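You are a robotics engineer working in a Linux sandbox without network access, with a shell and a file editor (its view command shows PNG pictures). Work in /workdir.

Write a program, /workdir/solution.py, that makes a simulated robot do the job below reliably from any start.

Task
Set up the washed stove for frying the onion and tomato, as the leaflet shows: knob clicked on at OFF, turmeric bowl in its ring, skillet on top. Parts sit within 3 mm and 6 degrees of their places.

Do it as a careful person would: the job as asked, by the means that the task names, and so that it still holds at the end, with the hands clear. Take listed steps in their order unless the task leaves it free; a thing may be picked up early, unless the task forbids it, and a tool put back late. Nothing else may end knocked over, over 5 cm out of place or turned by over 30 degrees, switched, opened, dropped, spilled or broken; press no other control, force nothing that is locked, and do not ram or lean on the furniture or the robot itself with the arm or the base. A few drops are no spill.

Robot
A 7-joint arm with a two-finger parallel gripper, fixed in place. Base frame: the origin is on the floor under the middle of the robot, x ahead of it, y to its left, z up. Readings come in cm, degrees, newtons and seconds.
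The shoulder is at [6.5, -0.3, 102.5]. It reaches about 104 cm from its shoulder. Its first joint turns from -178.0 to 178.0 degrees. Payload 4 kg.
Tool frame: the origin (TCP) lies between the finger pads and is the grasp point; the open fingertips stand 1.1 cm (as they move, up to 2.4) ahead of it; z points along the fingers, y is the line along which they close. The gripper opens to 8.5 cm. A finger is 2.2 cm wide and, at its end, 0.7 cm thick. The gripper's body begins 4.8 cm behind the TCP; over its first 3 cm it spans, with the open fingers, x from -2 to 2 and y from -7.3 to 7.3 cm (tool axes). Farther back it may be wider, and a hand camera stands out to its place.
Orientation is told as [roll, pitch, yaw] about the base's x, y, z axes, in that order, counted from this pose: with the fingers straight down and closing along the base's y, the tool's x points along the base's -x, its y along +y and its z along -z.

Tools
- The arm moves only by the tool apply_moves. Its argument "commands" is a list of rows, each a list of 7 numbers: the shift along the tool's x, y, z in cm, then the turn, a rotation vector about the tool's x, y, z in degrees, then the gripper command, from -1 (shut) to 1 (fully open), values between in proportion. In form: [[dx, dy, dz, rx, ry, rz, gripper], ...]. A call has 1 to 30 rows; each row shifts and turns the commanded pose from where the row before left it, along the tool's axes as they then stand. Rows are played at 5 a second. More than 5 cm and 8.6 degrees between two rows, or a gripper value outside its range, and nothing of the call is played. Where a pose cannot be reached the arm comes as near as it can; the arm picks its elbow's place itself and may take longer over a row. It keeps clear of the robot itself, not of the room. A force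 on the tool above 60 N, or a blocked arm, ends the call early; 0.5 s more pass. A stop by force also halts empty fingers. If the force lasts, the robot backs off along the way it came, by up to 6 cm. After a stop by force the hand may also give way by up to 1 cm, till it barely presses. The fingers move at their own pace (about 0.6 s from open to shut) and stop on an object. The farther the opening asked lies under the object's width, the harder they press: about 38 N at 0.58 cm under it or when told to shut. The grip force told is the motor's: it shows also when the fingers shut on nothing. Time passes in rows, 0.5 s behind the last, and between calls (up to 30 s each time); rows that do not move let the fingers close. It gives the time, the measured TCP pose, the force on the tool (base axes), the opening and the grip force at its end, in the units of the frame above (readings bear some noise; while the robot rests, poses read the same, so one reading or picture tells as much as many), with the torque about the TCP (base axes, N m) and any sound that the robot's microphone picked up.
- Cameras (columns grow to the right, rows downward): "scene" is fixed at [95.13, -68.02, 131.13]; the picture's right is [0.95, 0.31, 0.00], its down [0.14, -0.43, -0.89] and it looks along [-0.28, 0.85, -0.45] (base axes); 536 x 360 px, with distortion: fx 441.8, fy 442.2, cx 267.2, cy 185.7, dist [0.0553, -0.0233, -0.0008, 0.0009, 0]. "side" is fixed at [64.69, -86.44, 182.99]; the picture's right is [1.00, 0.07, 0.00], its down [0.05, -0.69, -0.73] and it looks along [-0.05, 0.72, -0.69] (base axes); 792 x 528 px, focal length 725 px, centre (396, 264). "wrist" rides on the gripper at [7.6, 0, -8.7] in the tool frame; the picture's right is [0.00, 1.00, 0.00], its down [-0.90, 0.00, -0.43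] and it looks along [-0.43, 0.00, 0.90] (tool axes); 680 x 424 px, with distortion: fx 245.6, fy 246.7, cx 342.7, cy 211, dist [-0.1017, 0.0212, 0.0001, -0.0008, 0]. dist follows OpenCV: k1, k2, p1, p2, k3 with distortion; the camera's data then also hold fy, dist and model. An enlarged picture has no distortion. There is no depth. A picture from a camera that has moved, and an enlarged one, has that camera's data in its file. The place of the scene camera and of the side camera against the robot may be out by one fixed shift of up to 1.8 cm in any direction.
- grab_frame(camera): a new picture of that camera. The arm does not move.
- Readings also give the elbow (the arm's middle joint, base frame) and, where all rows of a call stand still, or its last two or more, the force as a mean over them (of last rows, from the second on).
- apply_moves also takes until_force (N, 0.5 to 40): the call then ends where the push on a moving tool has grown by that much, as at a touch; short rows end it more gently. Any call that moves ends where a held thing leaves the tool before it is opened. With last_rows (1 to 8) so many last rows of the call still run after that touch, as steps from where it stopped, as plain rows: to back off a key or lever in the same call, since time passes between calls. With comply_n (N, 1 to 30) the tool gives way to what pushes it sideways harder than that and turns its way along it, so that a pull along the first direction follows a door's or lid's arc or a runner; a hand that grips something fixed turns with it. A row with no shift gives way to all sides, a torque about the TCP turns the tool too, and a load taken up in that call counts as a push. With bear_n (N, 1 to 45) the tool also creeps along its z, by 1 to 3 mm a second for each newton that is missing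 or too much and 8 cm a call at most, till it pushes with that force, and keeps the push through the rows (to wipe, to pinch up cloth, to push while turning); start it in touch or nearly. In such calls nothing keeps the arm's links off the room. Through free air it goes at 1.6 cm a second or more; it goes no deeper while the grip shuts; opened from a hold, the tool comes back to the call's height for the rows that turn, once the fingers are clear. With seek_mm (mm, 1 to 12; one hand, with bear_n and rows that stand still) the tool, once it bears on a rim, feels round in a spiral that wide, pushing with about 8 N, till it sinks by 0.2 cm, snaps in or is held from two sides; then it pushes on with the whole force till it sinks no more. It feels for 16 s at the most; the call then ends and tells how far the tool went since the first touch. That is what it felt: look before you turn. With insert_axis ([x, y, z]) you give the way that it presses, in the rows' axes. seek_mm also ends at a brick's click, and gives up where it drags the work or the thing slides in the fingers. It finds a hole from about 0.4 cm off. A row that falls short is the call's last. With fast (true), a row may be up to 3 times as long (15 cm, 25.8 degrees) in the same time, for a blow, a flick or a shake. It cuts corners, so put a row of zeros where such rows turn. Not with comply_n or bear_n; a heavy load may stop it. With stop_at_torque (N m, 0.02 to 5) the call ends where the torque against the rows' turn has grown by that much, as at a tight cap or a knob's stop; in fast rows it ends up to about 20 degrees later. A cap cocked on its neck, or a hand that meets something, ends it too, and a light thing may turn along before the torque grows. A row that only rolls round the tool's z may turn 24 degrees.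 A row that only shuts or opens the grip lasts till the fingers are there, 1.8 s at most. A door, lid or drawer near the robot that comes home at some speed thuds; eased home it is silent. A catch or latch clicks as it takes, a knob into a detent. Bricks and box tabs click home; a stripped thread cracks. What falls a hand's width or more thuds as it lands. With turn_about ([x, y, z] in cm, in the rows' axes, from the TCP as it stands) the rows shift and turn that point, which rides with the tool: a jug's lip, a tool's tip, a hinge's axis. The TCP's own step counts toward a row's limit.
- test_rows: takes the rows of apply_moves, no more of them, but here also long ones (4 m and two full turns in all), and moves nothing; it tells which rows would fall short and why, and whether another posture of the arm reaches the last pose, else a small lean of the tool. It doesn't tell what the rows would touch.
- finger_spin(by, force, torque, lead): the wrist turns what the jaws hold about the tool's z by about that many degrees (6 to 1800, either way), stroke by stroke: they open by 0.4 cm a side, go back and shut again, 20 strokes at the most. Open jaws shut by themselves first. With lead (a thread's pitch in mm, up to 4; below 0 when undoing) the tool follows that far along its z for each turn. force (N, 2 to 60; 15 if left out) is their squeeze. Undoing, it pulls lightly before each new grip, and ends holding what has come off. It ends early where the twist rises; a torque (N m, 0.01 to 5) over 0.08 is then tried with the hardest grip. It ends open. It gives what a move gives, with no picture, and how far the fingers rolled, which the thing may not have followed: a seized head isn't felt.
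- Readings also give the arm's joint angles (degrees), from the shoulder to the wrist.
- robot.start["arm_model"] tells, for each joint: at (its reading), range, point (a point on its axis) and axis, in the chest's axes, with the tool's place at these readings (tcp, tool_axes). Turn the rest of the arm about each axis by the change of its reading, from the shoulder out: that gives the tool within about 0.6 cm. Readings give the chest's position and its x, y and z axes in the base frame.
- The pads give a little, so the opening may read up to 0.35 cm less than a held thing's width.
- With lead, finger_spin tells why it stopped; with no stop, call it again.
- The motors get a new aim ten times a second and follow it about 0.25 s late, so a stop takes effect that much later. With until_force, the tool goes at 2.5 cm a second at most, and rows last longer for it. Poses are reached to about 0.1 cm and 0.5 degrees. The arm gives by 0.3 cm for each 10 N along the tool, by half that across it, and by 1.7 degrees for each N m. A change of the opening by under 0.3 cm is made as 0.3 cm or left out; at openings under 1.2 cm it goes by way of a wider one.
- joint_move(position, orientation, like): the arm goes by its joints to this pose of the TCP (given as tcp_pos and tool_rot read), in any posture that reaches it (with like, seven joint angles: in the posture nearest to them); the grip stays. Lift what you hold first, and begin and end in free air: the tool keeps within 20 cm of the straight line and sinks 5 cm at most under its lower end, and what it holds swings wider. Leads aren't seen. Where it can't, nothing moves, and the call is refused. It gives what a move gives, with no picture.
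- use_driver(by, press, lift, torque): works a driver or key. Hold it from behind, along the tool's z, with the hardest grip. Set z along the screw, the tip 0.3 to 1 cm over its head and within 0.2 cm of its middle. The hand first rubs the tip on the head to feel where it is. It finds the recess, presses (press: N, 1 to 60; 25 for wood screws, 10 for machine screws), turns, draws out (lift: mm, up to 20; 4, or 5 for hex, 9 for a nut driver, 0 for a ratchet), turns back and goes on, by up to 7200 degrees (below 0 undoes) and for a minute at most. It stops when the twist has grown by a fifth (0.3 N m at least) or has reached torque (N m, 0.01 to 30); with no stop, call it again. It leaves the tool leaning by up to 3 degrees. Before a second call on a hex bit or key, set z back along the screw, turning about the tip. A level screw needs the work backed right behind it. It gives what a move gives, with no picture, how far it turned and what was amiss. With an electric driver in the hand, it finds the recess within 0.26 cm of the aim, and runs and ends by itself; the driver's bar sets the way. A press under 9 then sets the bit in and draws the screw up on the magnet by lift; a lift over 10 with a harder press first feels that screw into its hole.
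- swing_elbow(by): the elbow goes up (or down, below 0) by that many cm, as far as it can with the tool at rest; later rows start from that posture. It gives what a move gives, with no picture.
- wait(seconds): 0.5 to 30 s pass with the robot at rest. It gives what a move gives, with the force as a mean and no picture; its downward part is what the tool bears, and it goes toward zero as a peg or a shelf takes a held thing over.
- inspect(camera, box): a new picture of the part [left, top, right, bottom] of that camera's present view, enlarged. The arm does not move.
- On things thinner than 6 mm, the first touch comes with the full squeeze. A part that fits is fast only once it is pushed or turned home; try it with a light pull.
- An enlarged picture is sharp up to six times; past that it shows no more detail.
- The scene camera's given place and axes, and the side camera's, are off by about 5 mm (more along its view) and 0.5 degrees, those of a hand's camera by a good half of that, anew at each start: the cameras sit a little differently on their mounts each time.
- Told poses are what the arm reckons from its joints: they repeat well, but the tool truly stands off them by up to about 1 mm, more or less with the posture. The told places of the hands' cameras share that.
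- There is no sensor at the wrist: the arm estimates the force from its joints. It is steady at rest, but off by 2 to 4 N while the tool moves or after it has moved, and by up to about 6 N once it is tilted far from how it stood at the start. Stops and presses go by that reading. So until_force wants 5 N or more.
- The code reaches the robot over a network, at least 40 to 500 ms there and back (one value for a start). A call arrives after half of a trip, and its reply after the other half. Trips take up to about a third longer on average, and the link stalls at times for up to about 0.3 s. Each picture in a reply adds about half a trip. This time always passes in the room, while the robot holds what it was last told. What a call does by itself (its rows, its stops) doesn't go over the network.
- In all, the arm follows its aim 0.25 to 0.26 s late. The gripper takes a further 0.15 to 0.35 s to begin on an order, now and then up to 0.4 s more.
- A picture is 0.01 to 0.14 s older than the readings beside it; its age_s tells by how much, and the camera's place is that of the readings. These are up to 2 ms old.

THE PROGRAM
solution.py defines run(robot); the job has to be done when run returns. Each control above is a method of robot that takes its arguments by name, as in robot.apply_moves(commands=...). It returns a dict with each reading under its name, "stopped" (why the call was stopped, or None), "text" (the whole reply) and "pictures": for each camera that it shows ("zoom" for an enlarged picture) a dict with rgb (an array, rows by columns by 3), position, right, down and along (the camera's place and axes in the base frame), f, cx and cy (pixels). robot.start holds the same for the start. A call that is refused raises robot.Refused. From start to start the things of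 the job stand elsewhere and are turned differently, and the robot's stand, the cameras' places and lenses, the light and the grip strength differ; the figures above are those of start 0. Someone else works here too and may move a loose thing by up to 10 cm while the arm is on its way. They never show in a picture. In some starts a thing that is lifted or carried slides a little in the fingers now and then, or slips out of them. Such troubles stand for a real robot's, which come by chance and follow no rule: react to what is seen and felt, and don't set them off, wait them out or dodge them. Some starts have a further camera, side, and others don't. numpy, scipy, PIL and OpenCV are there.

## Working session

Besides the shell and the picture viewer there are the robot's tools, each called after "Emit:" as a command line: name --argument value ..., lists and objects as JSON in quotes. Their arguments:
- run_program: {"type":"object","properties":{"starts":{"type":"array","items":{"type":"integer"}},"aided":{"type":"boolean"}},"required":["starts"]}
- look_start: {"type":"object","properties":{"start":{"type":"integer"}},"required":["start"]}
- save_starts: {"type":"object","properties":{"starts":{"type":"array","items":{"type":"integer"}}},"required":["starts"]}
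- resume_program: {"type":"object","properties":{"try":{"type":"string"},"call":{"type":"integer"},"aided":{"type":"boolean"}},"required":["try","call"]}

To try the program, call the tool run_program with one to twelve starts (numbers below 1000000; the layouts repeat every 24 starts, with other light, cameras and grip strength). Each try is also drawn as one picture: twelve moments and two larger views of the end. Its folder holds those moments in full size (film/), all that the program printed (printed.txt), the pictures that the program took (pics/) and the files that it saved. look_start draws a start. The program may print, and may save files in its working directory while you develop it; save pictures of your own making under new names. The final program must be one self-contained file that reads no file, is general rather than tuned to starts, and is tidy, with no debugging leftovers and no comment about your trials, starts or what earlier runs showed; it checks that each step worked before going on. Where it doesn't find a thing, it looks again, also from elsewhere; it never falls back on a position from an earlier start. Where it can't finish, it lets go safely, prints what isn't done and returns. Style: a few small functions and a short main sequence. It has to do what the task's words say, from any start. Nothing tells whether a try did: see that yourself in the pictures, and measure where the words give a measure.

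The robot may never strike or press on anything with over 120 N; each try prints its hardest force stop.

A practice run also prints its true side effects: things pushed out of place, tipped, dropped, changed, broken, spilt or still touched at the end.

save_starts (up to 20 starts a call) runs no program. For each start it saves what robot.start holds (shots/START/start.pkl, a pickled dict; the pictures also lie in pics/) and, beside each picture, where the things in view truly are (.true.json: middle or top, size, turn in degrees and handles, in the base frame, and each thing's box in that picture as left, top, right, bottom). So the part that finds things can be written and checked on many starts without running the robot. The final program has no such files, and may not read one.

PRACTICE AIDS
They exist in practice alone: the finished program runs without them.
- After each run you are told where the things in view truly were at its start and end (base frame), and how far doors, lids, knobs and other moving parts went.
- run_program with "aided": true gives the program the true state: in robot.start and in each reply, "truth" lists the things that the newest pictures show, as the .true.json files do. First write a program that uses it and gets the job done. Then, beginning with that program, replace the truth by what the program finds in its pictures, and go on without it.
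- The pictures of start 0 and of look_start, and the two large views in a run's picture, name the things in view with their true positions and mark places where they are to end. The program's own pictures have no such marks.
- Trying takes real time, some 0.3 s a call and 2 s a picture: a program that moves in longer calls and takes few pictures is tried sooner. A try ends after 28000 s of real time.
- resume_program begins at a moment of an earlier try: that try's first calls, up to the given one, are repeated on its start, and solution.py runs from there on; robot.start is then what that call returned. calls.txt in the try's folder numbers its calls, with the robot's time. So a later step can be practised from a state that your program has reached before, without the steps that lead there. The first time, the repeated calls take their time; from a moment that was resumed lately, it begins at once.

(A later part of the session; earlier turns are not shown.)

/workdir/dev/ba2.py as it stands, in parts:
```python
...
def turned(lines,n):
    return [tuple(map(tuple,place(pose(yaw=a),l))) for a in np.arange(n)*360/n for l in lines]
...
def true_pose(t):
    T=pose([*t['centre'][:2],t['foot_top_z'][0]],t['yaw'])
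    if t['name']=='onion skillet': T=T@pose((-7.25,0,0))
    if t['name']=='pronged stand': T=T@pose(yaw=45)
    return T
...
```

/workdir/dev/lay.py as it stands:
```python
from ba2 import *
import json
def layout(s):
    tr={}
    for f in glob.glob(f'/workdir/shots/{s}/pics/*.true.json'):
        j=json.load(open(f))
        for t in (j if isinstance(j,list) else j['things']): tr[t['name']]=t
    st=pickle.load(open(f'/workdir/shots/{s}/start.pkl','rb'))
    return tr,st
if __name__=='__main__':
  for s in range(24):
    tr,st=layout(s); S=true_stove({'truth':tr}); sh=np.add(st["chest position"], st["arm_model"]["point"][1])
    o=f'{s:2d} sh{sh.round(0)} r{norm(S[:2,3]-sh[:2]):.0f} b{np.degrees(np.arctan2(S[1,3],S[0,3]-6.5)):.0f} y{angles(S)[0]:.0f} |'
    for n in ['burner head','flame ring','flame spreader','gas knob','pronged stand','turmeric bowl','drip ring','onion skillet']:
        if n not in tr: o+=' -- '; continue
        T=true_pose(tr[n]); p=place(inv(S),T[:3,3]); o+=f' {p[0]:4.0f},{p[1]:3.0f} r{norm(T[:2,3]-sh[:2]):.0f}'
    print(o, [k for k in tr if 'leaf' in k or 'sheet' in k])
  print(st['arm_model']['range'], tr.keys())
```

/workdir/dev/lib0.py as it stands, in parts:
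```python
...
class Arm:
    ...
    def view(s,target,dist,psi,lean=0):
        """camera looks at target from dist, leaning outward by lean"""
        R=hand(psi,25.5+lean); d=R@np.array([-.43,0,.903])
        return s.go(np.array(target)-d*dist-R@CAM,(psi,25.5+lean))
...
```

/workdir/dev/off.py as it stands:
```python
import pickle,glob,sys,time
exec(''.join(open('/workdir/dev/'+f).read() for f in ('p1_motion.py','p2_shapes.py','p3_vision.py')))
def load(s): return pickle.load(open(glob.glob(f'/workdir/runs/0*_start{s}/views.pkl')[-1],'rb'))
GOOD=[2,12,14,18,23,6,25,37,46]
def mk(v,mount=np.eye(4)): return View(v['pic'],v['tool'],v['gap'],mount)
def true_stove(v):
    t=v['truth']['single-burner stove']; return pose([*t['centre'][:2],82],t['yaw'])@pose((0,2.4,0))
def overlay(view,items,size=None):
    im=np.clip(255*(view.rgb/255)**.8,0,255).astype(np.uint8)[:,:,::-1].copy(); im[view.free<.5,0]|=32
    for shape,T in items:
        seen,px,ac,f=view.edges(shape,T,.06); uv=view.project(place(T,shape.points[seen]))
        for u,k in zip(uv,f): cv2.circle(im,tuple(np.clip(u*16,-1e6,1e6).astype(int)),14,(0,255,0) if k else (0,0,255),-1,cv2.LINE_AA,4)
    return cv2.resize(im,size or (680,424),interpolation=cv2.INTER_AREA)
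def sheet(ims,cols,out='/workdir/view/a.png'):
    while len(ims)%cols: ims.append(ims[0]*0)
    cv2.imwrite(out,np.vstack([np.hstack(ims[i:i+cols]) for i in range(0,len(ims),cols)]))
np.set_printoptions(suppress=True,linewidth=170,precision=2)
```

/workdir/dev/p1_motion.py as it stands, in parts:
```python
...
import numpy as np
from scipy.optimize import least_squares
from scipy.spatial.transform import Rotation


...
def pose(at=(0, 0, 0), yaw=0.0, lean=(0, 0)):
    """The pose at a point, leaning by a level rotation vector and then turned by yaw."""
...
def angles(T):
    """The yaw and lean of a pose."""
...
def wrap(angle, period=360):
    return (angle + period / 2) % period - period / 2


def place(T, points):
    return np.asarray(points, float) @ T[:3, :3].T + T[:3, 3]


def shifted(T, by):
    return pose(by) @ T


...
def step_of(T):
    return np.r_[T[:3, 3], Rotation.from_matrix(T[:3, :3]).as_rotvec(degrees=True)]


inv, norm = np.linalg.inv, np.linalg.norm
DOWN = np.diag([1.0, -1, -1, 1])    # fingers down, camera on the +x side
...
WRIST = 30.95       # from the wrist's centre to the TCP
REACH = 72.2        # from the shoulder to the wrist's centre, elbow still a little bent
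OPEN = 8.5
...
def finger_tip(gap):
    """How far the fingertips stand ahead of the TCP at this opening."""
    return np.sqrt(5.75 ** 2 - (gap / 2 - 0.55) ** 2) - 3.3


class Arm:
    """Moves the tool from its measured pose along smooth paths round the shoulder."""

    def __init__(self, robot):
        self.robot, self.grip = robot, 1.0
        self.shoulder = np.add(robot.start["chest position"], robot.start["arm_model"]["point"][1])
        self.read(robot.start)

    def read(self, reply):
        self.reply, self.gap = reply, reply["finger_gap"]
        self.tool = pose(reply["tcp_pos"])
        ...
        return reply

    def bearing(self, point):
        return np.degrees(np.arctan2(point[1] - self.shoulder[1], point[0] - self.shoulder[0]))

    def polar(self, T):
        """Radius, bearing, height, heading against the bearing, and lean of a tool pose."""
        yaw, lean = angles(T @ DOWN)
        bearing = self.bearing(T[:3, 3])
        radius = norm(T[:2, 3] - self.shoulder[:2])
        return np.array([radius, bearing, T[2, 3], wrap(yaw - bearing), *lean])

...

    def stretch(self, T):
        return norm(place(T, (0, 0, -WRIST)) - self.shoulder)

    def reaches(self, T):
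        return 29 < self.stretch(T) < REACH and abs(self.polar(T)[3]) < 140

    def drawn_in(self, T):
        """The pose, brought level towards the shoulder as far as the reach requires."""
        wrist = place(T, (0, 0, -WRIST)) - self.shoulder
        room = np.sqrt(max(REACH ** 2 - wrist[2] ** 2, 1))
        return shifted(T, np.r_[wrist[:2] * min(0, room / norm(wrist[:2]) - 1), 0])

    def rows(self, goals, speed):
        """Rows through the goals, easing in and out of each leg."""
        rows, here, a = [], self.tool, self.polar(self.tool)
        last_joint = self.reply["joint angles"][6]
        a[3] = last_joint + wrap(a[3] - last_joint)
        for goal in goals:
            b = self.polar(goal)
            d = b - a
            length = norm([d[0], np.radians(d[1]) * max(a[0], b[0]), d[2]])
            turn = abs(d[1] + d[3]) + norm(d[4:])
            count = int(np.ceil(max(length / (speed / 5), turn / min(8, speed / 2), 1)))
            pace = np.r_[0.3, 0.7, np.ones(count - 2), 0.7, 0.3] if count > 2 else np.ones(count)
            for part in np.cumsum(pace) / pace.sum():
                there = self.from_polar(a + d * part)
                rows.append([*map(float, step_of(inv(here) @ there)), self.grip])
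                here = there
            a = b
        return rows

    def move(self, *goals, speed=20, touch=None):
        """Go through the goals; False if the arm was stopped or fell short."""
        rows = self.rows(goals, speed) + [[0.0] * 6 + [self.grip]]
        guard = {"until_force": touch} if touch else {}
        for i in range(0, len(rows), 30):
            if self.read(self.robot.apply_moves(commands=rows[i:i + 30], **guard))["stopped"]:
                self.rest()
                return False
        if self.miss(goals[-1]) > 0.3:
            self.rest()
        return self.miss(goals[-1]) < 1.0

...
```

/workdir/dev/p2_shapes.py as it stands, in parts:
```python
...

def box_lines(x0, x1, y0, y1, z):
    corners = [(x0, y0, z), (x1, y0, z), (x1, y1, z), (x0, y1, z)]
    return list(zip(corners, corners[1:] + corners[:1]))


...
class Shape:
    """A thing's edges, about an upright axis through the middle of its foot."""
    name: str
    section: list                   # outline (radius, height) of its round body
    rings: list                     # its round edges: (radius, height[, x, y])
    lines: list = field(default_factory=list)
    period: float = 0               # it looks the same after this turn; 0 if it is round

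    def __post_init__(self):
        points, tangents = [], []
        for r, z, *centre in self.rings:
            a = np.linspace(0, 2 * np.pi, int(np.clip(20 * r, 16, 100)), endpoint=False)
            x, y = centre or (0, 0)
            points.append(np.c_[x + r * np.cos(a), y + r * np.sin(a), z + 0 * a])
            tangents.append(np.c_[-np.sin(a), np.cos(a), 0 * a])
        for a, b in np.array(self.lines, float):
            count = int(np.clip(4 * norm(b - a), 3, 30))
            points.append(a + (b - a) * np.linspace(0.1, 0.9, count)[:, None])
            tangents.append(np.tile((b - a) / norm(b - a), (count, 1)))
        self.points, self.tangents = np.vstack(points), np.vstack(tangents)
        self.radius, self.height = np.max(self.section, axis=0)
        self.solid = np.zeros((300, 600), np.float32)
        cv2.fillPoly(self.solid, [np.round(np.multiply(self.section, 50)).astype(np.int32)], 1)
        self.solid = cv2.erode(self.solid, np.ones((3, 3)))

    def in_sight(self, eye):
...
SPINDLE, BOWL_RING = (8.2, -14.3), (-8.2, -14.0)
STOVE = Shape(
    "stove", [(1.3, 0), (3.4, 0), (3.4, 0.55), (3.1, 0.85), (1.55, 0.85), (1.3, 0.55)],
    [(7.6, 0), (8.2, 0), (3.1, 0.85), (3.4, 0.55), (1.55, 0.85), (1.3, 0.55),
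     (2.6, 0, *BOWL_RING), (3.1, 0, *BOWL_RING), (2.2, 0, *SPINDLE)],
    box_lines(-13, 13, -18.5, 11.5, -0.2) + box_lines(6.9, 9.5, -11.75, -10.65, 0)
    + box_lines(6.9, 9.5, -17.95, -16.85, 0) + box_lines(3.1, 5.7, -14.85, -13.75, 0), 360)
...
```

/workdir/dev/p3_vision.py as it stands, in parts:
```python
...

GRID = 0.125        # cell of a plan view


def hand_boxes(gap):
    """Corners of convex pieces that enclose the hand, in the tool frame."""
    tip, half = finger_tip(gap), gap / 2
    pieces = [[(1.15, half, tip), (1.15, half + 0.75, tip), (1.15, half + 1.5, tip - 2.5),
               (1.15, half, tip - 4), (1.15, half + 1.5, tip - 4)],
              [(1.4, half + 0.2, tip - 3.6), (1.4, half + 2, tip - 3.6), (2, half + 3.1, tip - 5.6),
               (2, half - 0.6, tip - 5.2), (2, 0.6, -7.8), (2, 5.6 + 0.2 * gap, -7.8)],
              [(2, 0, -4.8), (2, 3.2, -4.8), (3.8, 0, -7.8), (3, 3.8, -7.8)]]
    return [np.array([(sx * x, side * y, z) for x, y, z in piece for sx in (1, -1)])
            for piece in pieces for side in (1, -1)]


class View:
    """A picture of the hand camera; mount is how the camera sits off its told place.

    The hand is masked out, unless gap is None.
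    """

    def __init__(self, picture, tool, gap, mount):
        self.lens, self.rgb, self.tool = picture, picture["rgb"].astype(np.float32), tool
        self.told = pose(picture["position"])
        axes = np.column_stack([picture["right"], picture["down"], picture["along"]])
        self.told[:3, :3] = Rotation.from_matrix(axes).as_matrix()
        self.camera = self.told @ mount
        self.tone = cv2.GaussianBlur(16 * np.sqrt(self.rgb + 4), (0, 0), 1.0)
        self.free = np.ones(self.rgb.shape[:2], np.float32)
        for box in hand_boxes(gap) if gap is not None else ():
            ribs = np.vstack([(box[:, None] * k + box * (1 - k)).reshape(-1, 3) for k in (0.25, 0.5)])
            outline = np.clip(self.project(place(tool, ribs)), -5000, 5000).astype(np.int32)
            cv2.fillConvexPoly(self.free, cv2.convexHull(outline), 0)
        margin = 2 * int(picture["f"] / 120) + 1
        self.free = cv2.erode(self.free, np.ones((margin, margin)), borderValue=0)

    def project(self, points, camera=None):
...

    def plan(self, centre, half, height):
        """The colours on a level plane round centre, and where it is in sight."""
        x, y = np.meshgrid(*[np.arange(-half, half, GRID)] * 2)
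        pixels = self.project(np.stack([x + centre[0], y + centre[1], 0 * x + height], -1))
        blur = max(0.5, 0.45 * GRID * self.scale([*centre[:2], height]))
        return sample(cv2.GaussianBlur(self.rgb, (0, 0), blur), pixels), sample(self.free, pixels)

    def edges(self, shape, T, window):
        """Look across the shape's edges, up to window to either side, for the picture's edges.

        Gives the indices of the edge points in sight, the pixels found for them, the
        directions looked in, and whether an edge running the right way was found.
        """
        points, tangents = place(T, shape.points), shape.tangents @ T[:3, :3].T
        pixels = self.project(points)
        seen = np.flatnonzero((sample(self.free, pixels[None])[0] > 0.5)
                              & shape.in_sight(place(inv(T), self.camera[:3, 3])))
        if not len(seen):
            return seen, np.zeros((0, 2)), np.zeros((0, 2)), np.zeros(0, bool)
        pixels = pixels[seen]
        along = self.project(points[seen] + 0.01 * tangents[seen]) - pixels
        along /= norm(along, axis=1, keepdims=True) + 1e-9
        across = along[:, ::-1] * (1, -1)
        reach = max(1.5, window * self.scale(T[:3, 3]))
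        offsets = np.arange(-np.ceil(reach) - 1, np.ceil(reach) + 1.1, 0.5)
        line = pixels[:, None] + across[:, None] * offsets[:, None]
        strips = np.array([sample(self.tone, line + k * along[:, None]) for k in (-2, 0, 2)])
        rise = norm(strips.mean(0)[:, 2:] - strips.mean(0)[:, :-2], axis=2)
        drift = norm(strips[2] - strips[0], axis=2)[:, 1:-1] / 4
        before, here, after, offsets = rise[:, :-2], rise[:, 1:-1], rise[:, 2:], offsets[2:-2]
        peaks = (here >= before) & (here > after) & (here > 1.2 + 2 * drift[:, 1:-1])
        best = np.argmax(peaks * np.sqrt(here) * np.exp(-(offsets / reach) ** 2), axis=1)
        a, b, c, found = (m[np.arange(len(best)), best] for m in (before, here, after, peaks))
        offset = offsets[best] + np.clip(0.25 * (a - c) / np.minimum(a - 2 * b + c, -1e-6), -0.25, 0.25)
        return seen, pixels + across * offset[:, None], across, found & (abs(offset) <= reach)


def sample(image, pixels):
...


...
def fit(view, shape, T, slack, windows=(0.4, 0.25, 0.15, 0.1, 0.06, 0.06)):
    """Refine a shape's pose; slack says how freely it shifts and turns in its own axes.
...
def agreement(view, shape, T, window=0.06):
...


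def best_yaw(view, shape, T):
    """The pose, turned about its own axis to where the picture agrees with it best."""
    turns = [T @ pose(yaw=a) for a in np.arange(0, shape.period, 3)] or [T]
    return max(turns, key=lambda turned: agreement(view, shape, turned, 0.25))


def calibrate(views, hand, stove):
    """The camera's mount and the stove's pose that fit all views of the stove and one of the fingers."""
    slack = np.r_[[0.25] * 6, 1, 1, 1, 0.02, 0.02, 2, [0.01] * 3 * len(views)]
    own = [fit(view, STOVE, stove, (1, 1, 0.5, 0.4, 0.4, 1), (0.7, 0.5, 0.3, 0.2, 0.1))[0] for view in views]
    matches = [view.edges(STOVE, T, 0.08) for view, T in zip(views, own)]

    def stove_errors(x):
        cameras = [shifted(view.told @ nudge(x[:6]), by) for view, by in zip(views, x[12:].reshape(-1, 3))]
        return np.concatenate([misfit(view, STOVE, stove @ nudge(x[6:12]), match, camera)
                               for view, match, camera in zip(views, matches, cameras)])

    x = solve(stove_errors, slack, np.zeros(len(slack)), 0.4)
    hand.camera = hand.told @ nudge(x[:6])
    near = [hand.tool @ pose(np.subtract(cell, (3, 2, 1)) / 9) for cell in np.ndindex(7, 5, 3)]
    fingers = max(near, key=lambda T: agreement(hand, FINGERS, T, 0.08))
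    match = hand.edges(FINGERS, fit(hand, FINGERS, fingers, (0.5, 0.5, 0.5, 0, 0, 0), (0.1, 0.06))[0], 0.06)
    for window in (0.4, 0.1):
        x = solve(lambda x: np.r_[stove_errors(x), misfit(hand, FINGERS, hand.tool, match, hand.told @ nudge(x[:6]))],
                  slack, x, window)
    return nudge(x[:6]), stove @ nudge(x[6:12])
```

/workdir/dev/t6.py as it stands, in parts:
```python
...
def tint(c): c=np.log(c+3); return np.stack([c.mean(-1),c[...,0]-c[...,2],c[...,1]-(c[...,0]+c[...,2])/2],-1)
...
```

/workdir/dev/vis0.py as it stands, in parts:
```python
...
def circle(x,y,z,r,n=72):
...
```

```bash
cd /workdir/dev; python3 - <<'E'
s=open('p1_motion.py').read()
s=s.replace("from scipy.optimize import least_squares\n","from scipy.optimize import least_squares\nfrom scipy.signal import fftconvolve\n")
i=s.index("    def polar(self, T):"); j=s.index("    def move(self")
s=s[:i]+'''    def stretch(self, T):
        return norm(T[..., :3, 3] - WRIST * T[..., :3, 2] - self.shoulder, axis=-1)

    def twist(self, T):
        """How far the hand is turned from its middle position, camera outward."""
        turn = np.arctan2(T[..., 1, 0] + T[..., 0, 1], T[..., 0, 0] - T[..., 1, 1])
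        return wrap(np.degrees(turn) - self.bearing(T[..., :3, 3] - WRIST * T[..., :3, 2]))

    def drawn_in(self, T):
        """The pose, brought level towards the shoulder as far as the reach requires."""
        wrist = place(T, (0, 0, -WRIST)) - self.shoulder
        room = np.sqrt(max(REACH ** 2 - wrist[2] ** 2, 1))
        return shifted(T, np.r_[wrist[:2] * min(0, room / norm(wrist[:2]) - 1), 0])

    def course(self, T, last_joint=0):
        """Position, yaw and lean of a tool pose; the yaw is counted so that the last joint can follow it."""
        twist = last_joint + wrap(self.twist(T) - last_joint)
        return np.r_[T[:3, 3], self.bearing(place(T, (0, 0, -WRIST))) + twist, angles(T @ DOWN)[1]]

    def rows(self, goals, speed):
        """Rows along straight legs through the goals, easing in and out of each."""
        rows, here, a = [], self.tool, self.course(self.tool, self.reply["joint angles"][6])
        for b in map(self.course, goals):
            way = b - a
            count = int(np.ceil(max(norm(way[:3]) / (speed / 5), (abs(way[3]) + norm(way[4:])) / min(8, speed / 2), 1)))
            pace = np.r_[0.3, 0.7, np.ones(count - 2), 0.7, 0.3] if count > 2 else np.ones(count)
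            for q in a + np.outer(np.cumsum(pace) / pace.sum(), way):
                there = pose(q[:3], q[3], q[4:]) @ DOWN
                rows.append([*map(float, step_of(inv(here) @ there)), self.grip])
                here = there
            a = b
        return rows

'''+s[j:]
s=s.replace("return np.degrees(np.arctan2(point[1] - self.shoulder[1], point[0] - self.shoulder[0]))","return np.degrees(np.arctan2(point[..., 1] - self.shoulder[1], point[..., 0] - self.shoulder[0]))")
s=s.replace('"""Moves the tool from its measured pose along smooth paths round the shoulder."""','"""Moves the tool from its measured pose."""')
open('p1_motion.py','w').write(s)

s=open('p2_shapes.py').read()
s=s.replace('''    period: float = 0               # it looks the same after this turn; 0 if it is round
''','''    period: float = 0               # it looks the same after this turn; 0 if it is round
    patch: tuple = None             # a circle on it (radius, height), and its tint there against the table
''')
s=s.replace("[(7.6, 0), (8.2, 0), (3.1, 0.85), (3.4, 0.55), (1.55, 0.85), (1.3, 0.55),","[(8.2, 0), (3.4, 0.55), (1.3, 0.55), (7.6, 0), (3.1, 0.85), (1.55, 0.85),")
s+='''

# ---------------------------------------------------------------- parts

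@dataclass(eq=False)
class Grip:
    tool: np.ndarray    # the tool's pose in the part's frame
    width: float
    opening: float
    cost: float
    final: bool         # good for seating the part, and not only for moving it


def grips(width, spare, reach, low, headings, tilts, best=90, turn=0, flare=0):
    """Grips with the fingertips down to height low, reach away from the axis on each of the headings.

    The hand tilts about the closing line (more than best only to move the part), is turned
    against the heading, and leans outward by flare to follow a wall.
    """
    found = []
    for heading in headings:
        for tilt in tilts:
            rise = np.sin(np.radians(tilt))
            tips = (pose(yaw=heading) @ pose((-reach, 0, low), lean=(0, -flare)) @ pose(yaw=turn)
                    @ pose((0.8 * rise, 0, 1.1 * abs(rise)), lean=(0, -tilt)))
            found.append(Grip(tips @ DOWN @ pose((0, 0, -finger_tip(width))), width, min(width + spare, OPEN),
                              (tilt / 15) ** 2, abs(tilt) <= best))
    return found


@dataclass(eq=False)
class Part(Shape):
    seat: np.ndarray = None     # its place in the stove's frame
    entry: float = 1            # height over its seat at which it is clear of the stove
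    grips: list = None
    push: float = 0             # force that it may take to push it home


def prongs():
    tops = [[(3.9, side, 5.5), (9.2, side, 5.5)] for side in (-0.18, 0.18)]
    return [place(pose(yaw=a), top) for a in (0, 90, 180, 270) for top in tops]


ROUND, TILTS = range(0, 360, 15), range(0, 46, 5)
DRIP_RING = Part(
    "drip ring", [(3.5, 0), (6.45, 0), (7.2, 1.5), (6.9, 1.5), (6.24, 0.12), (3.5, 0.3)],
    [(7.2, 1.5), (3.5, 0.3), (6.24, 0.12), (6.9, 1.5)], patch=(5, 0.1, 0.2, -0.37), seat=pose(), entry=0.9,
    grips=[grip for turn in (90, -90) for grip in grips(0.3, 1, 6.72, 0.8, ROUND, [0], turn=turn, flare=25)])
HEAD = Part(
    "burner head", [(0.89, 0), (1.25, 0), (1.25, 1.9), (2.8, 1.9), (2.8, 3.6), (2.2, 3.6), (2.05, 3.45), (2.05, 3), (0.89, 3)],
    [(2.8, 3.6), (0.89, 3), (2.2, 3.6), (2.05, 3.45), (2.05, 3), (2.8, 1.9)], patch=(2.5, 3.6, -0.25, -0.36),
    seat=pose((0, 0, -1.05)), entry=1.9, grips=grips(5.6, 2, 0, 2.3, ROUND, TILTS, 30))
FLAME_RING = Part(
    "flame ring", [(0.86, 0), (1.95, 0), (1.95, 0.5), (2.9, 0.5), (2.9, 1.29), (2.4, 1.48), (1.05, 1.5), (0.86, 1.25)],
    [(2.9, 1.29), (1.05, 1.5), (0.86, 1.25), (2.9, 0.5)], patch=(1.5, 1.5, -0.35, 0.75),
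    seat=pose((0, 0, 2.05)), entry=0.5,
    grips=grips(5.8, 2, 0, 0.6, ROUND, (0, 5, 10, 15)) + grips(5.8, 2, 0, 0.3, ROUND, TILTS, -1))
SPREADER = Part(
    "flame spreader", [(0, 0), (0.8, 0), (0.8, 0.55), (1.5, 0.55), (1.5, 1.36), (0, 1.6)],
    [(1.5, 1.36), (1.5, 0.55)], patch=(0.9, 1.5, -1.1, -0.4), seat=pose((0, 0, 3.05)), entry=0.5,
    grips=grips(3, 2, 0, 0.7, ROUND, (0, 5, 10, 15)) + grips(3, 2, 0, 0.3, ROUND, TILTS, -1))
STAND = Part(
    "pronged stand", [(8.28, 0), (8.78, 0), (8.78, 1.25), (8.28, 1.25)],
    [(8.78, 1.25), (8.28, 1.25), (8.28, 0.1), (8.78, 0.1)], prongs(), 90, (8.5, 1.2, -1.15, -0.3),
    seat=pose(yaw=45), entry=1,
    grips=[grip for turn in (0, 180) for grip in grips(0.36, 2, 6.2, 3.6, (0, 90, 180, 270), TILTS, turn=turn)])
KNOB = Part(
    "gas knob", [(0, 0), (1.9, 0), (1.9, 1), (1.65, 1.45), (0, 1.45)],
    [(1.9, 1), (1.9, 0)], box_lines(-0.16, 0.16, 0.05, 1.57, 2.6) * 3, 360, (1.3, 1.45, -1.2, -0.4),
    seat=pose((*SPINDLE, 0.1)), entry=1.2, push=55,
    grips=grips(1.1, 2, 0, 1.55, (90, 270), [0]) + grips(3.8, 2, 0, 0.3, ROUND, TILTS, -1))
BOWL = Part(
    "turmeric bowl", [(0, 0), (2.3, 0), (2.93, 2.6), (2.67, 2.6), (2.15, 0.25), (0, 0.25)],
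    [(2.93, 2.6), (2.67, 2.6)], patch=(2.8, 2.6, 0.2, -0.32), seat=pose((*BOWL_RING, 0)), entry=0.4,
    grips=grips(5.8, 2, 0, 1.2, ROUND, TILTS))
SKILLET = Part(
    "skillet", [(0, 0), (8.1, 0), (10, 4), (9.5, 4), (7.9, 1.5), (0, 1.5)],
    [(10, 4), (9.5, 4)], [((13, y, 3.7), (24, y, 5.3)) for y in (-1.25, 1.25)] * 2, 360, (9.75, 4, -1.1, -0.15),
    seat=pose((0, 0, 5.5)), entry=0.3,
    grips=[grip for turn in (90, -90) for grip in grips(0.4, 1.6, 8.85, 1.75, range(-130, 131, 10), [0], turn=turn, flare=22)])
PARTS = [DRIP_RING, HEAD, FLAME_RING, SPREADER, STAND, KNOB, BOWL, SKILLET]
'''
open('p2_shapes.py','w').write(s)

s=open('p3_vision.py').read()
s=s.replace("GRID = 0.125        # cell of a plan view","GRID = 0.2          # cell of a plan view\nTABLE = 74.0        # height of the table top")
i=s.index("    def plan(self"); j=s.index("    def edges(self")
s=s[:i]+s[j:]
i=s.index("def calibrate")
s=s[:i]+'''def tint(rgb):
    """Brightness and warmth of colours."""
    logs = np.log(rgb + 3)
    return np.stack([logs.mean(-1), logs[..., 0] - logs[..., 2]], -1)


class Plan:
    """A view laid on the table's plane, round the point under the camera; for finding things anywhere in it."""

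    def __init__(self, view, table_tint):
        self.view, self.eye = view, view.camera[:3, 3]
        x, y = np.meshgrid(*[np.arange(-250, 251) * GRID] * 2)
        self.cells = np.stack([x + self.eye[0], y + self.eye[1], 0 * x + TABLE], -1)
        pixels = view.project(self.cells)
        blur = max(0.7, 0.6 * GRID * view.lens["f"] / (self.eye[2] - TABLE))
        rgb, free = sample(cv2.GaussianBlur(view.rgb, (0, 0), blur), pixels), sample(view.free, pixels)
        dy, dx = np.gradient(np.log(rgb + 10), axis=(0, 1))
        slope = ((dx + 1j * dy) ** 2).mean(2)
        self.slope = free * slope / (abs(slope) + 0.03 ** 2)
        self.tint = np.minimum(tint(rgb) - table_tint, (0.25, 0.9))

    def round_each(self, image, radius, height, turns):
        """For each cell, the mean of an image along a level circle about it, as the camera sees that."""
        zoom = (self.eye[2] - TABLE) / (self.eye[2] - height)
        cells = int(radius * zoom / GRID) + 3
        z = np.arange(-cells, cells + 1) + 1j * np.arange(-cells, cells + 1)[:, None]
        ring = np.exp(-(abs(z) - radius * zoom / GRID) ** 2 / 0.6)
        means = fftconvolve(image, ring / ring.sum() * np.exp(-1j * turns * np.angle(z)), "same").real
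        return cv2.warpAffine(means, cv2.getRotationMatrix2D((250, 250), 0, 1 / zoom), means.shape)

    def likely(self, shape, height, where=1):
        """The likeliest few places for a shape standing at this height, each with its score."""
        score = where * np.mean([self.round_each(self.slope, r, height + z, 2) for r, z in shape.rings[:3]], 0)
        if shape.patch:
            r, z, *colour = shape.patch
            alike = np.exp(-0.5 * (((self.tint - colour) / (0.45, 0.22)) ** 2).sum(2))
            score = score * self.round_each(alike, r, height + z, 0)
        for _ in range(3):
            row, column = np.unravel_index(np.argmax(score), score.shape)
            yield score[row, column], pose([*self.cells[row, column, :2], height])
            cv2.circle(score, (int(column), int(row)), int(1.5 / GRID), 0, -1)


'''+s[i:]
open('p3_vision.py','w').write(s)
E
cat > t7.py <<'E'
from ba2 import *
C=pickle.load(open('cal.pkl','rb'))
TN={p.name:p.name for p in PARTS}; TN['skillet']='onion skillet'
res={p.name:([],[]) for p in PARTS}
for s in GOOD:
    V=load(s); m,S=C[s]; w=mk(V[1],m)
    x,y=np.meshgrid(np.r_[-36:-16:2,16:36:2],np.r_[-16:8:2]); P=place(S,np.stack([x,y,0*x-8],-1))
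    tab=tint(np.median(sample(w.rgb,w.project(P)).reshape(-1,3),0))
    t=time.time(); pl=Plan(mk(V[0]),0); print(s,[(round(q,2),norm(T[:2,3]-S[:2,3]).round(1)) for q,T in pl.likely(STOVE,82)],round(time.time()-t,2))
    for v in V:
        if v['name'] not in('left','right','near burner head','near drip ring','near onion skillet','near flame spreader'): continue
        w=mk(v,m); pl=Plan(w,tab); L=place(inv(S),pl.cells); on=(abs(L[...,0])<13)&(abs(L[...,1]+3.5)<15); room=(L[...,1]<25)&(L[...,1]>-40)
        for p in PARTS:
            T0=true_pose(v['truth'][TN[p.name]]); vis=sample(w.free,w.project(place(T0,p.points))[None]).mean()
            c=list(pl.likely(p,74,room*~on))+list(pl.likely(p,82,on))
            tr=[q for q,T in c if norm(T[:3,3]-T0[:3,3])<.6]; fa=max([(q,tuple(place(inv(S),T[:3,3]).round())) for q,T in c if norm(T[:3,3]-T0[:3,3])>2.5])
            if vis>.8: res[p.name][0].append(max(tr+[0]))
            res[p.name][1].append(fa)
for n,(a,b) in res.items(): print(n,np.sort(a)[:8],np.median(a).round(2),'| false',[(round(q,2),*map(int,p)) for q,p in sorted(b)[-4:]])
E
time python3 t7.py
```

```text
2 [(np.float64(0.74), np.float64(0.3)), (np.float64(0.35), np.float64(37.9)), (np.float64(0.32), np.float64(25.5))] 0.1
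12 [(np.float64(0.77), np.float64(0.3)), (np.float64(0.31), np.float64(29.1)), (np.float64(0.31), np.float64(39.6))] 0.06
14 [(np.float64(0.78), np.float64(0.1)), (np.float64(0.32), np.float64(24.3)), (np.float64(0.31), np.float64(30.7))] 0.05
18 [(np.float64(0.76), np.float64(0.3)), (np.float64(0.33), np.float64(28.0)), (np.float64(0.32), np.float64(35.4))] 0.05
23 [(np.float64(0.73), np.float64(0.7)), (np.float64(0.34), np.float64(26.0)), (np.float64(0.31), np.float64(22.8))] 0.05
6 [(np.float64(0.78), np.float64(0.5)), (np.float64(0.32), np.float64(25.4)), (np.float64(0.29), np.float64(18.9))] 0.05
25 [(np.float64(0.79), np.float64(0.2)), (np.float64(0.32), np.float64(22.5)), (np.float64(0.28), np.float64(41.7))] 0.06
37 [(np.float64(0.76), np.float64(0.3)), (np.float64(0.33), np.float64(23.7)), (np.float64(0.31), np.float64(24.8))] 0.05
46 [(np.float64(0.81), np.float64(0.3)), (np.float64(0.3), np.float64(39.0)), (np.float64(0.3), np.float64(27.4))] 0.06
drip ring [0.66 0.67 0.69 0.69 0.7  0.71 0.71 0.72] 0.72 | false [(np.float64(0.43), 0, -1, 0), (np.float64(0.44), 0, 0, 0), (np.float64(0.44), 0, 0, 0), (np.float64(0.44), 0, 0, 0)]
burner head [0.64 0.69 0.7  0.7  0.7  0.72 0.73 0.75] 0.76 | false [(np.float64(0.39), -7, -14, 0), (np.float64(0.39), -7, -14, 0), (np.float64(0.4), 0, -1, 0), (np.float64(0.4), -7, -14, 0)]
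flame ring [0.66 0.67 0.67 0.69 0.69 0.72 0.72 0.72] 0.72 | false [(np.float64(0.11), 25, -15, -8), (np.float64(0.17), 27, -17, -8), (np.float64(0.21), 24, -9, -8), (np.float64(0.22), 27, -12, -8)]
flame spreader [0.   0.   0.27 0.48 0.5  0.53 0.63 0.65] 0.67 | false [(np.float64(0.57), 0, 0, 0), (np.float64(0.58), 0, 0, 0), (np.float64(0.61), 0, 0, 0), (np.float64(0.63), 0, 0, 0)]
pronged stand [0.22 0.42 0.43 0.45 0.46 0.47 0.5  0.5 ] 0.46 | false [(np.float64(0.11), 32, 3, -8), (np.float64(0.11), 34, 7, -8), (np.float64(0.11), 29, 0, -8), (np.float64(0.12), 42, -18, -8)]
gas knob [0.   0.16 0.36 0.37 0.38 0.39 0.43 0.44] 0.44 | false [(np.float64(0.49), -47, 13, -8), (np.float64(0.57), -36, 21, -8), (np.float64(0.63), -40, -20, -8), (np.float64(0.66), -35, -13, -8)]
turmeric bowl [0.53 0.54 0.54 0.56 0.59 0.6  0.64 0.67] 0.59 | false [(np.float64(0.55), -8, -14, 0), (np.float64(0.56), -8, -14, 0), (np.float64(0.59), -10, -14, 0), (np.float64(0.59), -21, -15, -8)]
skillet [0.25 0.32 0.38 0.4  0.41 0.41 0.44 0.49] 0.54 | false [(np.float64(0.1), -24, 5, -8), (np.float64(0.1), -26, 5, -8), (np.float64(0.1), -24, 1, -8), (np.float64(0.1), -24, 3, -8)]
real	0m35.326s
user	0m36.691s
sys	0m0.731s
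```

```bash
cd /workdir/dev; python3 - <<'E'
s=open('p3_vision.py').read()
i=s.index("def hand_boxes"); j=s.index("class View")
s=s[:i]+s[j:]
s=s.replace('''        for box in hand_boxes(gap) if gap is not None else ():
            ribs = np.vstack([(box[:, None] * k + box * (1 - k)).reshape(-1, 3) for k in (0.25, 0.5)])
            outline = np.clip(self.project(place(tool, ribs)), -5000, 5000).astype(np.int32)
''','''        for piece in hand_pieces(gap) if gap is not None else ():
            outline = np.clip(self.project(place(tool, piece)), -5000, 5000).astype(np.int32)
''')
s=s.replace('''    def likely(self, shape''','''    def rub_out(self, shape, T):
        """Keep a known thing's edges from being taken for another's."""
        rays = place(T, shape.points) - self.eye
        for cell in rays[:, :2] / rays[:, 2:] * (TABLE - self.eye[2]) / GRID + 250:
            column, row = np.clip(np.round(cell), 2, 498).astype(int)
            self.slope[row - 2:row + 3, column - 2:column + 3] = 0

    def likely(self, shape''')
s=s.replace('''def best_yaw(view, shape, T):
    """The pose, turned about its own axis to where the picture agrees with it best."""
    turns = [T @ pose(yaw=a) for a in np.arange(0, shape.period, 3)] or [T]
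    return max(turns, key=lambda turned: agreement(view, shape, turned, 0.25))
''','''def fit_best(view, shape, guesses, slack, count=3):
    """The best of the fits from the most promising few of some guesses."""
    guesses = sorted(guesses, key=lambda T: -agreement(view, shape, T, 0.2))[:count]
    return max((fit(view, shape, T, slack) for T in guesses), key=lambda result: result[1])


def fit_any_yaw(view, shape, T):
    """Fit a level shape near T, whichever way it is turned."""
    T = fit(view, shape.round, T, (0.4, 0.4, 0, 0, 0, 0), (0.4, 0.2))[0]
    turns = [T @ pose(yaw=a) for a in np.arange(0, shape.period, 3)] or [T]
    return fit_best(view, shape, turns, (0.3, 0.3, 0.1, 0, 0, 3), 2)
''')
open('p3_vision.py','w').write(s)

s=open('p2_shapes.py').read()
s=s.replace('''@dataclass(eq=False)
class Shape:''','''def hand_pieces(gap):
    """Points on convex pieces that enclose the hand as its camera sees it, in the tool frame."""
    tip, half = finger_tip(gap), gap / 2
    pieces = [[(1.15, half, tip), (1.15, half + 0.75, tip), (1.15, half + 1.5, tip - 2.5),
               (1.15, half, tip - 4), (1.15, half + 1.5, tip - 4)],
              [(1.4, half + 0.2, tip - 3.6), (1.4, half + 2, tip - 3.6), (2, half + 3.1, tip - 5.6),
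               (2, half - 0.6, tip - 5.2), (2, 0.6, -7.8), (2, 5.6 + 0.2 * gap, -7.8)],
              [(2, 0, -4.8), (2, 3.2, -4.8), (3.8, 0, -7.8), (3, 3.8, -7.8)]]
    corners = [np.array([(sx * x, side * y, z) for x, y, z in piece for sx in (1, -1)])
               for piece in pieces for side in (1, -1)]
    return [np.array([(a + b) / 2 for i, a in enumerate(box) for b in box[i:]]) for box in corners]


def hand_cloud(gap):
    """Points on the whole hand, with its camera and the wrist, in the tool frame."""
    camera = [(x, y, z) for x, z in ((5, -8), (8, -7.8), (11, -7)) for y in (-4.5, -2, 0, 2, 4.5)]
    wrist = [(4.8 * np.cos(a), 4.8 * np.sin(a), z) for a in np.arange(0, 6.2, 0.52) for z in (-11, -16, -24)]
    return np.vstack([*hand_pieces(gap), camera, wrist])


@dataclass(eq=False)
class Shape:''')
s=s.replace('''        self.solid = cv2.erode(self.solid, np.ones((3, 3)))
''','''        tops = [(r / 50, np.flatnonzero(column)[-1] / 50) for r, column in enumerate(self.solid.T) if column.any()]
        self.cloud = np.vstack([self.points, *(circle(r, z, 300) for r, z in tops[::-8])])
        self.solid = cv2.erode(self.solid, np.ones((3, 3)))
        middle = [ring for ring in self.rings if len(ring) == 2]
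        self.round = Shape(self.name, self.section, middle) if self.period and middle else self
''')
s=s.replace('''            a = np.linspace(0, 2 * np.pi, int(np.clip(20 * r, 16, 100)), endpoint=False)
            x, y = centre or (0, 0)
            points.append(np.c_[x + r * np.cos(a), y + r * np.sin(a), z + 0 * a])
            tangents.append(np.c_[-np.sin(a), np.cos(a), 0 * a])
''','''            count = int(np.clip(20 * r, 16, 100))
            points.append(circle(r, z, count) + (*(centre or (0, 0)), 0))
            tangents.append(np.cross((0, 0, 1), circle(1, 0, count)))
''')
s=s.replace('''def box_lines''','''def circle(radius, z, count):
    a = np.linspace(0, 2 * np.pi, count, endpoint=False)
    return np.c_[radius * np.cos(a), radius * np.sin(a), z + 0 * a]


def box_lines''')
open('p2_shapes.py','w').write(s)
E
cat > p4_plan.py <<'E'


# ---------------------------------------------------------------- planning

def on_stove(points):
    """Which points, in the stove's frame, lie over its top."""
    return (abs(points[..., 0]) < 13) & (abs(points[..., 1] + 3.5) < 15)


class Ground:
    """The height of whatever stands on the table; the room behind the stove is left to the leaflet."""

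    def __init__(self, stove, places):
        self.frame = inv(stove) @ np.eye(4)
        y, x = np.mgrid[-80:80:GRID, -80:80:GRID]
        top = np.where(on_stove(np.stack([x, y], -1)), 0, -8.0)
        top = np.where((x > -31) & (x < 23) & (y > 15), np.minimum(1.6 * (y - 15) - 6, 19), top)
        for shape, T in [(STOVE, stove), *places.items()]:
            points = place(self.frame @ T, shape.cloud)
            np.maximum.at(top, self.cells(points), points[:, 2])
        discs = [cv2.getStructuringElement(cv2.MORPH_ELLIPSE, (size, size)) for size in (3, 15)]
        self.tight, self.roomy = (cv2.dilate(top, disc) for disc in discs)

    @staticmethod
    def cells(points):
        cells = np.clip((points[..., :2] + 80) / GRID + 0.5, 0, 160 / GRID - 1).astype(int)
        return cells[..., 1], cells[..., 0]

    def room(self, T, cloud):
        """How high the lowest points of a cloud at T are: over the ground, and over the ground nearby."""
        points = place(self.frame @ T, cloud)
        cells = self.cells(points)
        return [(points[..., 2] - top[cells]).min(-1) for top in (self.tight, self.roomy)]


def strain(arm, ground, part, T):
    """For each of a part's grips, how awkward it is with the part at T; infinite if it can't be done."""
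    tools = T @ part.tools
    stretch = np.maximum(arm.stretch(tools), arm.stretch(shifted(tools, (0, 0, part.entry + 1.5))))
    twist = abs(arm.twist(tools))
    able = (stretch < REACH) & (stretch > 33) & (twist < 140)
    over, near = ground.room(T, part.hands[able])
    cost = np.full(len(tools), np.inf)
    cost[able] = np.where(over > 0.05, np.clip(-2 * near, 0, 4), np.inf)
    return cost + (twist / 90) ** 2 + np.maximum(stretch - REACH + 1.5, 0)


def resting_places(arm, ground, part, stove, T):
    """Free level places where a part may be put down for a new grip."""
    inward = (arm.shoulder - T[:3, 3]) * (1, 1, 0)
    spots = [place(stove, (0, -13.5, 0))] + [
        (*(T[:2, 3] + way * inward[:2] / norm(inward)), stove[2, 3] - 8) for way in (0, 4, 8)]
    foot = part.cloud[::7] * (1, 1, 0)
    poses = [pose(spot, yaw) for spot in spots[part.radius > 3:] for yaw in range(0, int(part.period or 360), 15)]
    return [there for there in poses if ground.room(there, foot)[1] > -0.1]


def choose(arm, ground, part, stove, T):
    """The grip for a part at T, where to take it, and whether that is its seat; None if there is no way."""
    own, final = np.array([(grip.cost, 0 if grip.final else np.inf) for grip in part.grips]).T
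    take = strain(arm, ground, part, T) + own
    seats = [stove @ part.seat @ pose(yaw=yaw) for yaw in np.arange(0, 360, part.period or 15)]
    seat = np.array([strain(arm, ground, part, there) for there in seats]) + final
    best, grip = np.unravel_index(np.argmin(take + seat), seat.shape)
    cost, way = take[grip] + seat[best, grip], (part.grips[grip], seats[best], True)
    if cost > 12:
        for there in resting_places(arm, ground, part, stove, T):
            rest = strain(arm, ground, part, there)
            total = 10 + (take + rest).min() + (rest + own + seat).min() + 4 * (there[2, 3] < stove[2, 3] - 1)
            if total < cost:
                cost, way = total, (part.grips[np.argmin(take + rest)], there, False)
    return way if cost < np.inf else None
E
python3 - <<'E'
s=open('/workdir/dev/p2_shapes.py').read()
s=s.replace('''    push: float = 0             # force that it may take to push it home
''','''    push: float = 0             # force that it may take to push it home

    def __post_init__(self):
        super().__post_init__()
        clouds = {(width, opening): np.vstack([hand_cloud(opening)[::2], hand_pieces(width)[0], hand_pieces(width)[1]])
                  for width, opening in {(grip.width, grip.opening) for grip in self.grips}}
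        self.tools = np.array([grip.tool for grip in self.grips])
        self.hands = np.array([place(grip.tool, clouds[grip.width, grip.opening]) for grip in self.grips])
''')
open('/workdir/dev/p2_shapes.py','w').write(s)
s=open('/workdir/dev/off.py').read()
s=s.replace("'p3_vision.py')","'p3_vision.py','p4_plan.py')")
open('/workdir/dev/off.py','w').write(s)
E
cat > t8.py <<'E'
from lay import *
class R: pass
TN={p.name:p.name for p in PARTS}; TN['skillet']='onion skillet'
def desc(arm,g,T): 
    t=T@g.tool; return f"{arm.twist(t):4.0f}/{np.degrees(np.arccos(-t[2,2])):2.0f}"
def sim(s,rng=None):
    tr,st=layout(s); r=R(); r.start=st; arm=Arm(r); S=true_stove({'truth':tr})
    places={p:true_pose(tr[TN[p.name]]) for p in PARTS}; o=f'{s:2d}'
    for p in PARTS:
        T=places.pop(p); g=Ground(S,places); o+=' |'
        for k in range(3):
            w=choose(arm,g,p,S,T)
            if w is None: o+=' NONE'; break
            o+=desc(arm,w[0],T)+('>'+desc(arm,w[0],w[1]).split('/')[0].strip() if w[2] else '~'+str(round(w[1][2,3]))); T=w[1]
            if w[2]: break
        places[p]=S@p.seat
    return o
if __name__=='__main__':
    for s in range(24): print(sim(s))
E
time python3 t8.py; nproc
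```

```text
2Traceback (most recent call last):
  File "/workdir/dev/t8.py", line 19, in <module>
    for s in range(24): print(sim(s))
                              ~~~^^^
  File "/workdir/dev/t8.py", line 12, in sim
    w=choose(arm,g,p,S,T)
  File "<string>", line 598, in choose
  File "<string>", line 585, in resting_places
TypeError: slice indices must be integers or None or have an __index__ method

real	0m0.963s
user	0m1.035s
sys	0m0.076s
```

```bash
cd /workdir/dev; sed -i 's/spots\[part.radius > 3:\]/spots[int(part.radius > 3):]/' p4_plan.py; time python3 t8.py; cat > t9.py <<'E'
from t8 import *
tr,st=layout(0); r=R(); r.start=st; arm=Arm(r); S=true_stove({'truth':tr})
places={p:true_pose(tr[TN[p.name]]) for p in PARTS}
for p in PARTS:
    T=places.pop(p); g=Ground(S,places)
    f=np.array([k.final for k in p.grips])
    print(p.name,len(p.grips),p.hands.shape,[np.percentile(x,[0,50,100]) for x in g.room(S@p.seat,p.hands[f])],[np.percentile(x,[0,50,100]) for x in g.room(T,p.hands[f])])
    places[p]=S@p.seat
E
python3 t9.py
```

```text
 0 |  -2/25>4 | -46/ 5>-1 |  -7/ 0>-1 |  -1/ 0>-1 |  35/ 0>-28 |  46/10~82  48/ 0>27 |   2/ 0>-6 | -27/22>-54
 1 | -31/25>-13 |  -1/10>1 |   8/10>1 |  -4/10>1 |  32/ 0>-32 |  58/nan~82  65/ 0>27 |   6/ 5>-3 |  76/22>31
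 2 |  -3/25>5 |  -0/ 5>3 |  -2/ 5>3 |   3/ 5>3 |  14/ 0>-46 |   9/ 5~82   2/ 0>12 |  -3/nan>-5 |  29/22>5
 3 |   1/25>-4 |   0/10>-6 |  -5/10>-6 |  -2/10>-7 | -17/15>-44 | -10/ 0>19 |   5/ 0>3 | -35/22>-50
 4 | -12/25>5 | -31/ 0>2 |   3/nan>2 |   7/ 0>2 |  47/ 0>-31 | -95/ 0>29 | -25/ 0>-2 | -42/22>-65
 5 |   2/25>5 |  52/nan>-5 |  -7/ 0>-5 |  -4/nan>-5 | -30/ 0>-39 |  68/ 0~82  72/ 0>22 | -34/ 0>2 |  31/22>10
 6 |   3/25>6 |  -3/nan>-6 |  -5/nan>-6 |   1/nan>-6 |  21/ 0>-40 |   2/30~82  11/ 0>20 |   3/ 0>2 | -36/22>-63
 7 |  -3/25>-6 |  -4/nan>5 |   2/ 0>5 |   2/nan>5 |  36/ 0>-27 | -74/nan>33 | -43/ 0>2 | -36/22>-60
 8 | -20/25>-4 | -33/ 5>-8 |  -5/ 0>-7 |   1/ 0>-7 |  37/ 0>-24 | -88/ 0>36 |  -5/ 0>5 |  51/22>26
 9 |   7/25>6 |  -5/ 0>1 |   5/nan>1 |   2/nan>1 |  28/ 0>-27 | -27/ 0>30 | -31/ 0>-5 | -11/22>-25
10 | -29/25>5 |   7/ 5>2 |   3/ 5>2 |   5/ 5>2 |  43/nan>-30 |  28/ 5~82  51/ 0>29 |  -8/ 5>-2 | -59/22>-79
11 |  -3/25>-5 |  -2/ 0>1 |  62/nan>1 |   3/ 0>1 | -43/nan>-33 |  94/ 0>29 | -37/ 0>-5 | -31/22>-52
12 |   2/25>-5 |  59/ 0>-1 |  -2/ 0>-1 |   3/ 0>-1 |  48/ 0>-34 |  46/ 0>27 |   3/ 0>-6 | 116/22>-15
13 | -29/25>-12 |  -5/ 5>2 |   4/ 5>2 |   5/10>2 |  39/nan>-31 |  26/nan>28 |  -5/ 0>-2 |  61/22>32
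14 |   2/25>1 |  -4/ 0>-6 |   2/ 0>-6 |   1/ 0>-6 |  39/ 5>-26 | -59/nan~82 -53/nan>40 | -14/ 0>6 | -18/22>-26
15 |  -3/25>-4 | -46/ 0>5 |   3/ 0>5 |   2/ 0>5 |  12/nan>-27 | -61/ 0~82 -49/nan>35 | -23/ 0>2 | -22/22>-45
16 | -39/25>3 | -66/ 0>-1 |  -4/nan>-1 |  -7/nan>-1 | -51/10>-37 | -82/ 0>26 | -12/nan>-6 | -43/22>-69
17 |  -4/25>-5 |   5/ 0>5 |  -4/ 0>5 |  -3/ 0>5 | -43/ 0>-27 |   1/nan>35 | -23/ 0>2 |  26/22>-0
18 |  -3/25>2 |   2/ 0>-2 |   1/ 0>-2 | -44/40~82  -4/nan>-2 |  33/ 0>-35 | -61/ 0>25 | -46/nan>-7 |  44/22>14
19 |  31/25>6 | -34/ 0>-5 |   4/nan>-5 |   5/nan>-5 |  31/ 0>-22 | -82/ 0>40 |   3/nan>-6 | -41/22>-53
20 |   2/25>5 |   5/ 0>-6 |   3/ 0>-6 |  80/nan>-6 |  42/ 5>-42 |-108/ 0>20 | -31/ 0>2 |  45/22>10
21 |   1/25>2 | -47/ 0>-2 |   0/nan>-2 |  -4/ 0>-2 |   5/ 0>-35 | 100/nan>25 | -24/ 0>-7 |  49/22>14
22 |   6/25>3 |  -6/ 5>5 |  -6/ 5>5 |  -3/ 5>5 |  26/ 5>-45 |  65/ 5~82  64/ 0>15 |   3/ 0>-2 | -19/22>-55
23 | -31/25>-4 |  -5/nan>-7 |  -3/ 0>-7 |  15/ 0>-7 |  46/ 0>-25 |  44/ 0>36 | -21/ 0>5 | -44/22>-71
drip ring 48 (48, 305, 3) [array([0.2, 0.2, 0.2]), array([0.2, 0.2, 0.2])] [array([0.2, 0.2, 0.2]), array([0.2, 0.2, 0.2])]
burner head 240 (240, 305, 3) [array([0.38, 0.39, 0.4 ]), array([0.38, 0.39, 0.4 ])] [array([-1.56,  2.27,  2.3 ]), array([-4.17, -0.48,  2.3 ])]
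flame ring 336 (336, 305, 3) [array([0.09, 0.1 , 0.38]), array([0.09, 0.09, 0.1 ])] [array([0.59, 0.59, 0.6 ]), array([0.59, 0.59, 0.6 ])]
flame spreader 336 (336, 305, 3) [array([0.19, 0.19, 0.2 ]), array([0.19, 0.19, 0.2 ])] [array([0.69, 0.69, 0.7 ]), array([0.69, 0.69, 0.7 ])]
pronged stand 80 (80, 305, 3) [array([2.07, 2.1 , 2.81]), array([1.83, 2.08, 2.12])] [array([2.48, 3.58, 3.6 ]), array([0.56, 3.58, 3.6 ])]
gas knob 242 (242, 305, 3) [array([1.65, 1.65, 1.65]), array([1.65, 1.65, 1.65])] [array([1.55, 1.55, 1.55]), array([1.55, 1.55, 1.55])]
turmeric bowl 240 (240, 305, 3) [array([0.6 , 1.18, 1.2 ]), array([-1.07,  1.18,  1.2 ])] [array([-3.07,  1.18,  1.2 ]), array([-3.37,  1.16,  1.2 ])]
skillet 54 (54, 305, 3) [array([1.82, 5.94, 6.07]), array([1.38, 5.49, 5.63])] [array([-11.42,   0.82,   1.1 ]), array([-13.34,  -1.57,   1.1 ])]/workdir/dev/t8.py:5: RuntimeWarning: invalid value encountered in arccos
  t=T@g.tool; return f"{arm.twist(t):4.0f}/{np.degrees(np.arccos(-t[2,2])):2.0f}"

real	0m9.912s
user	0m9.815s
sys	0m0.224s
```

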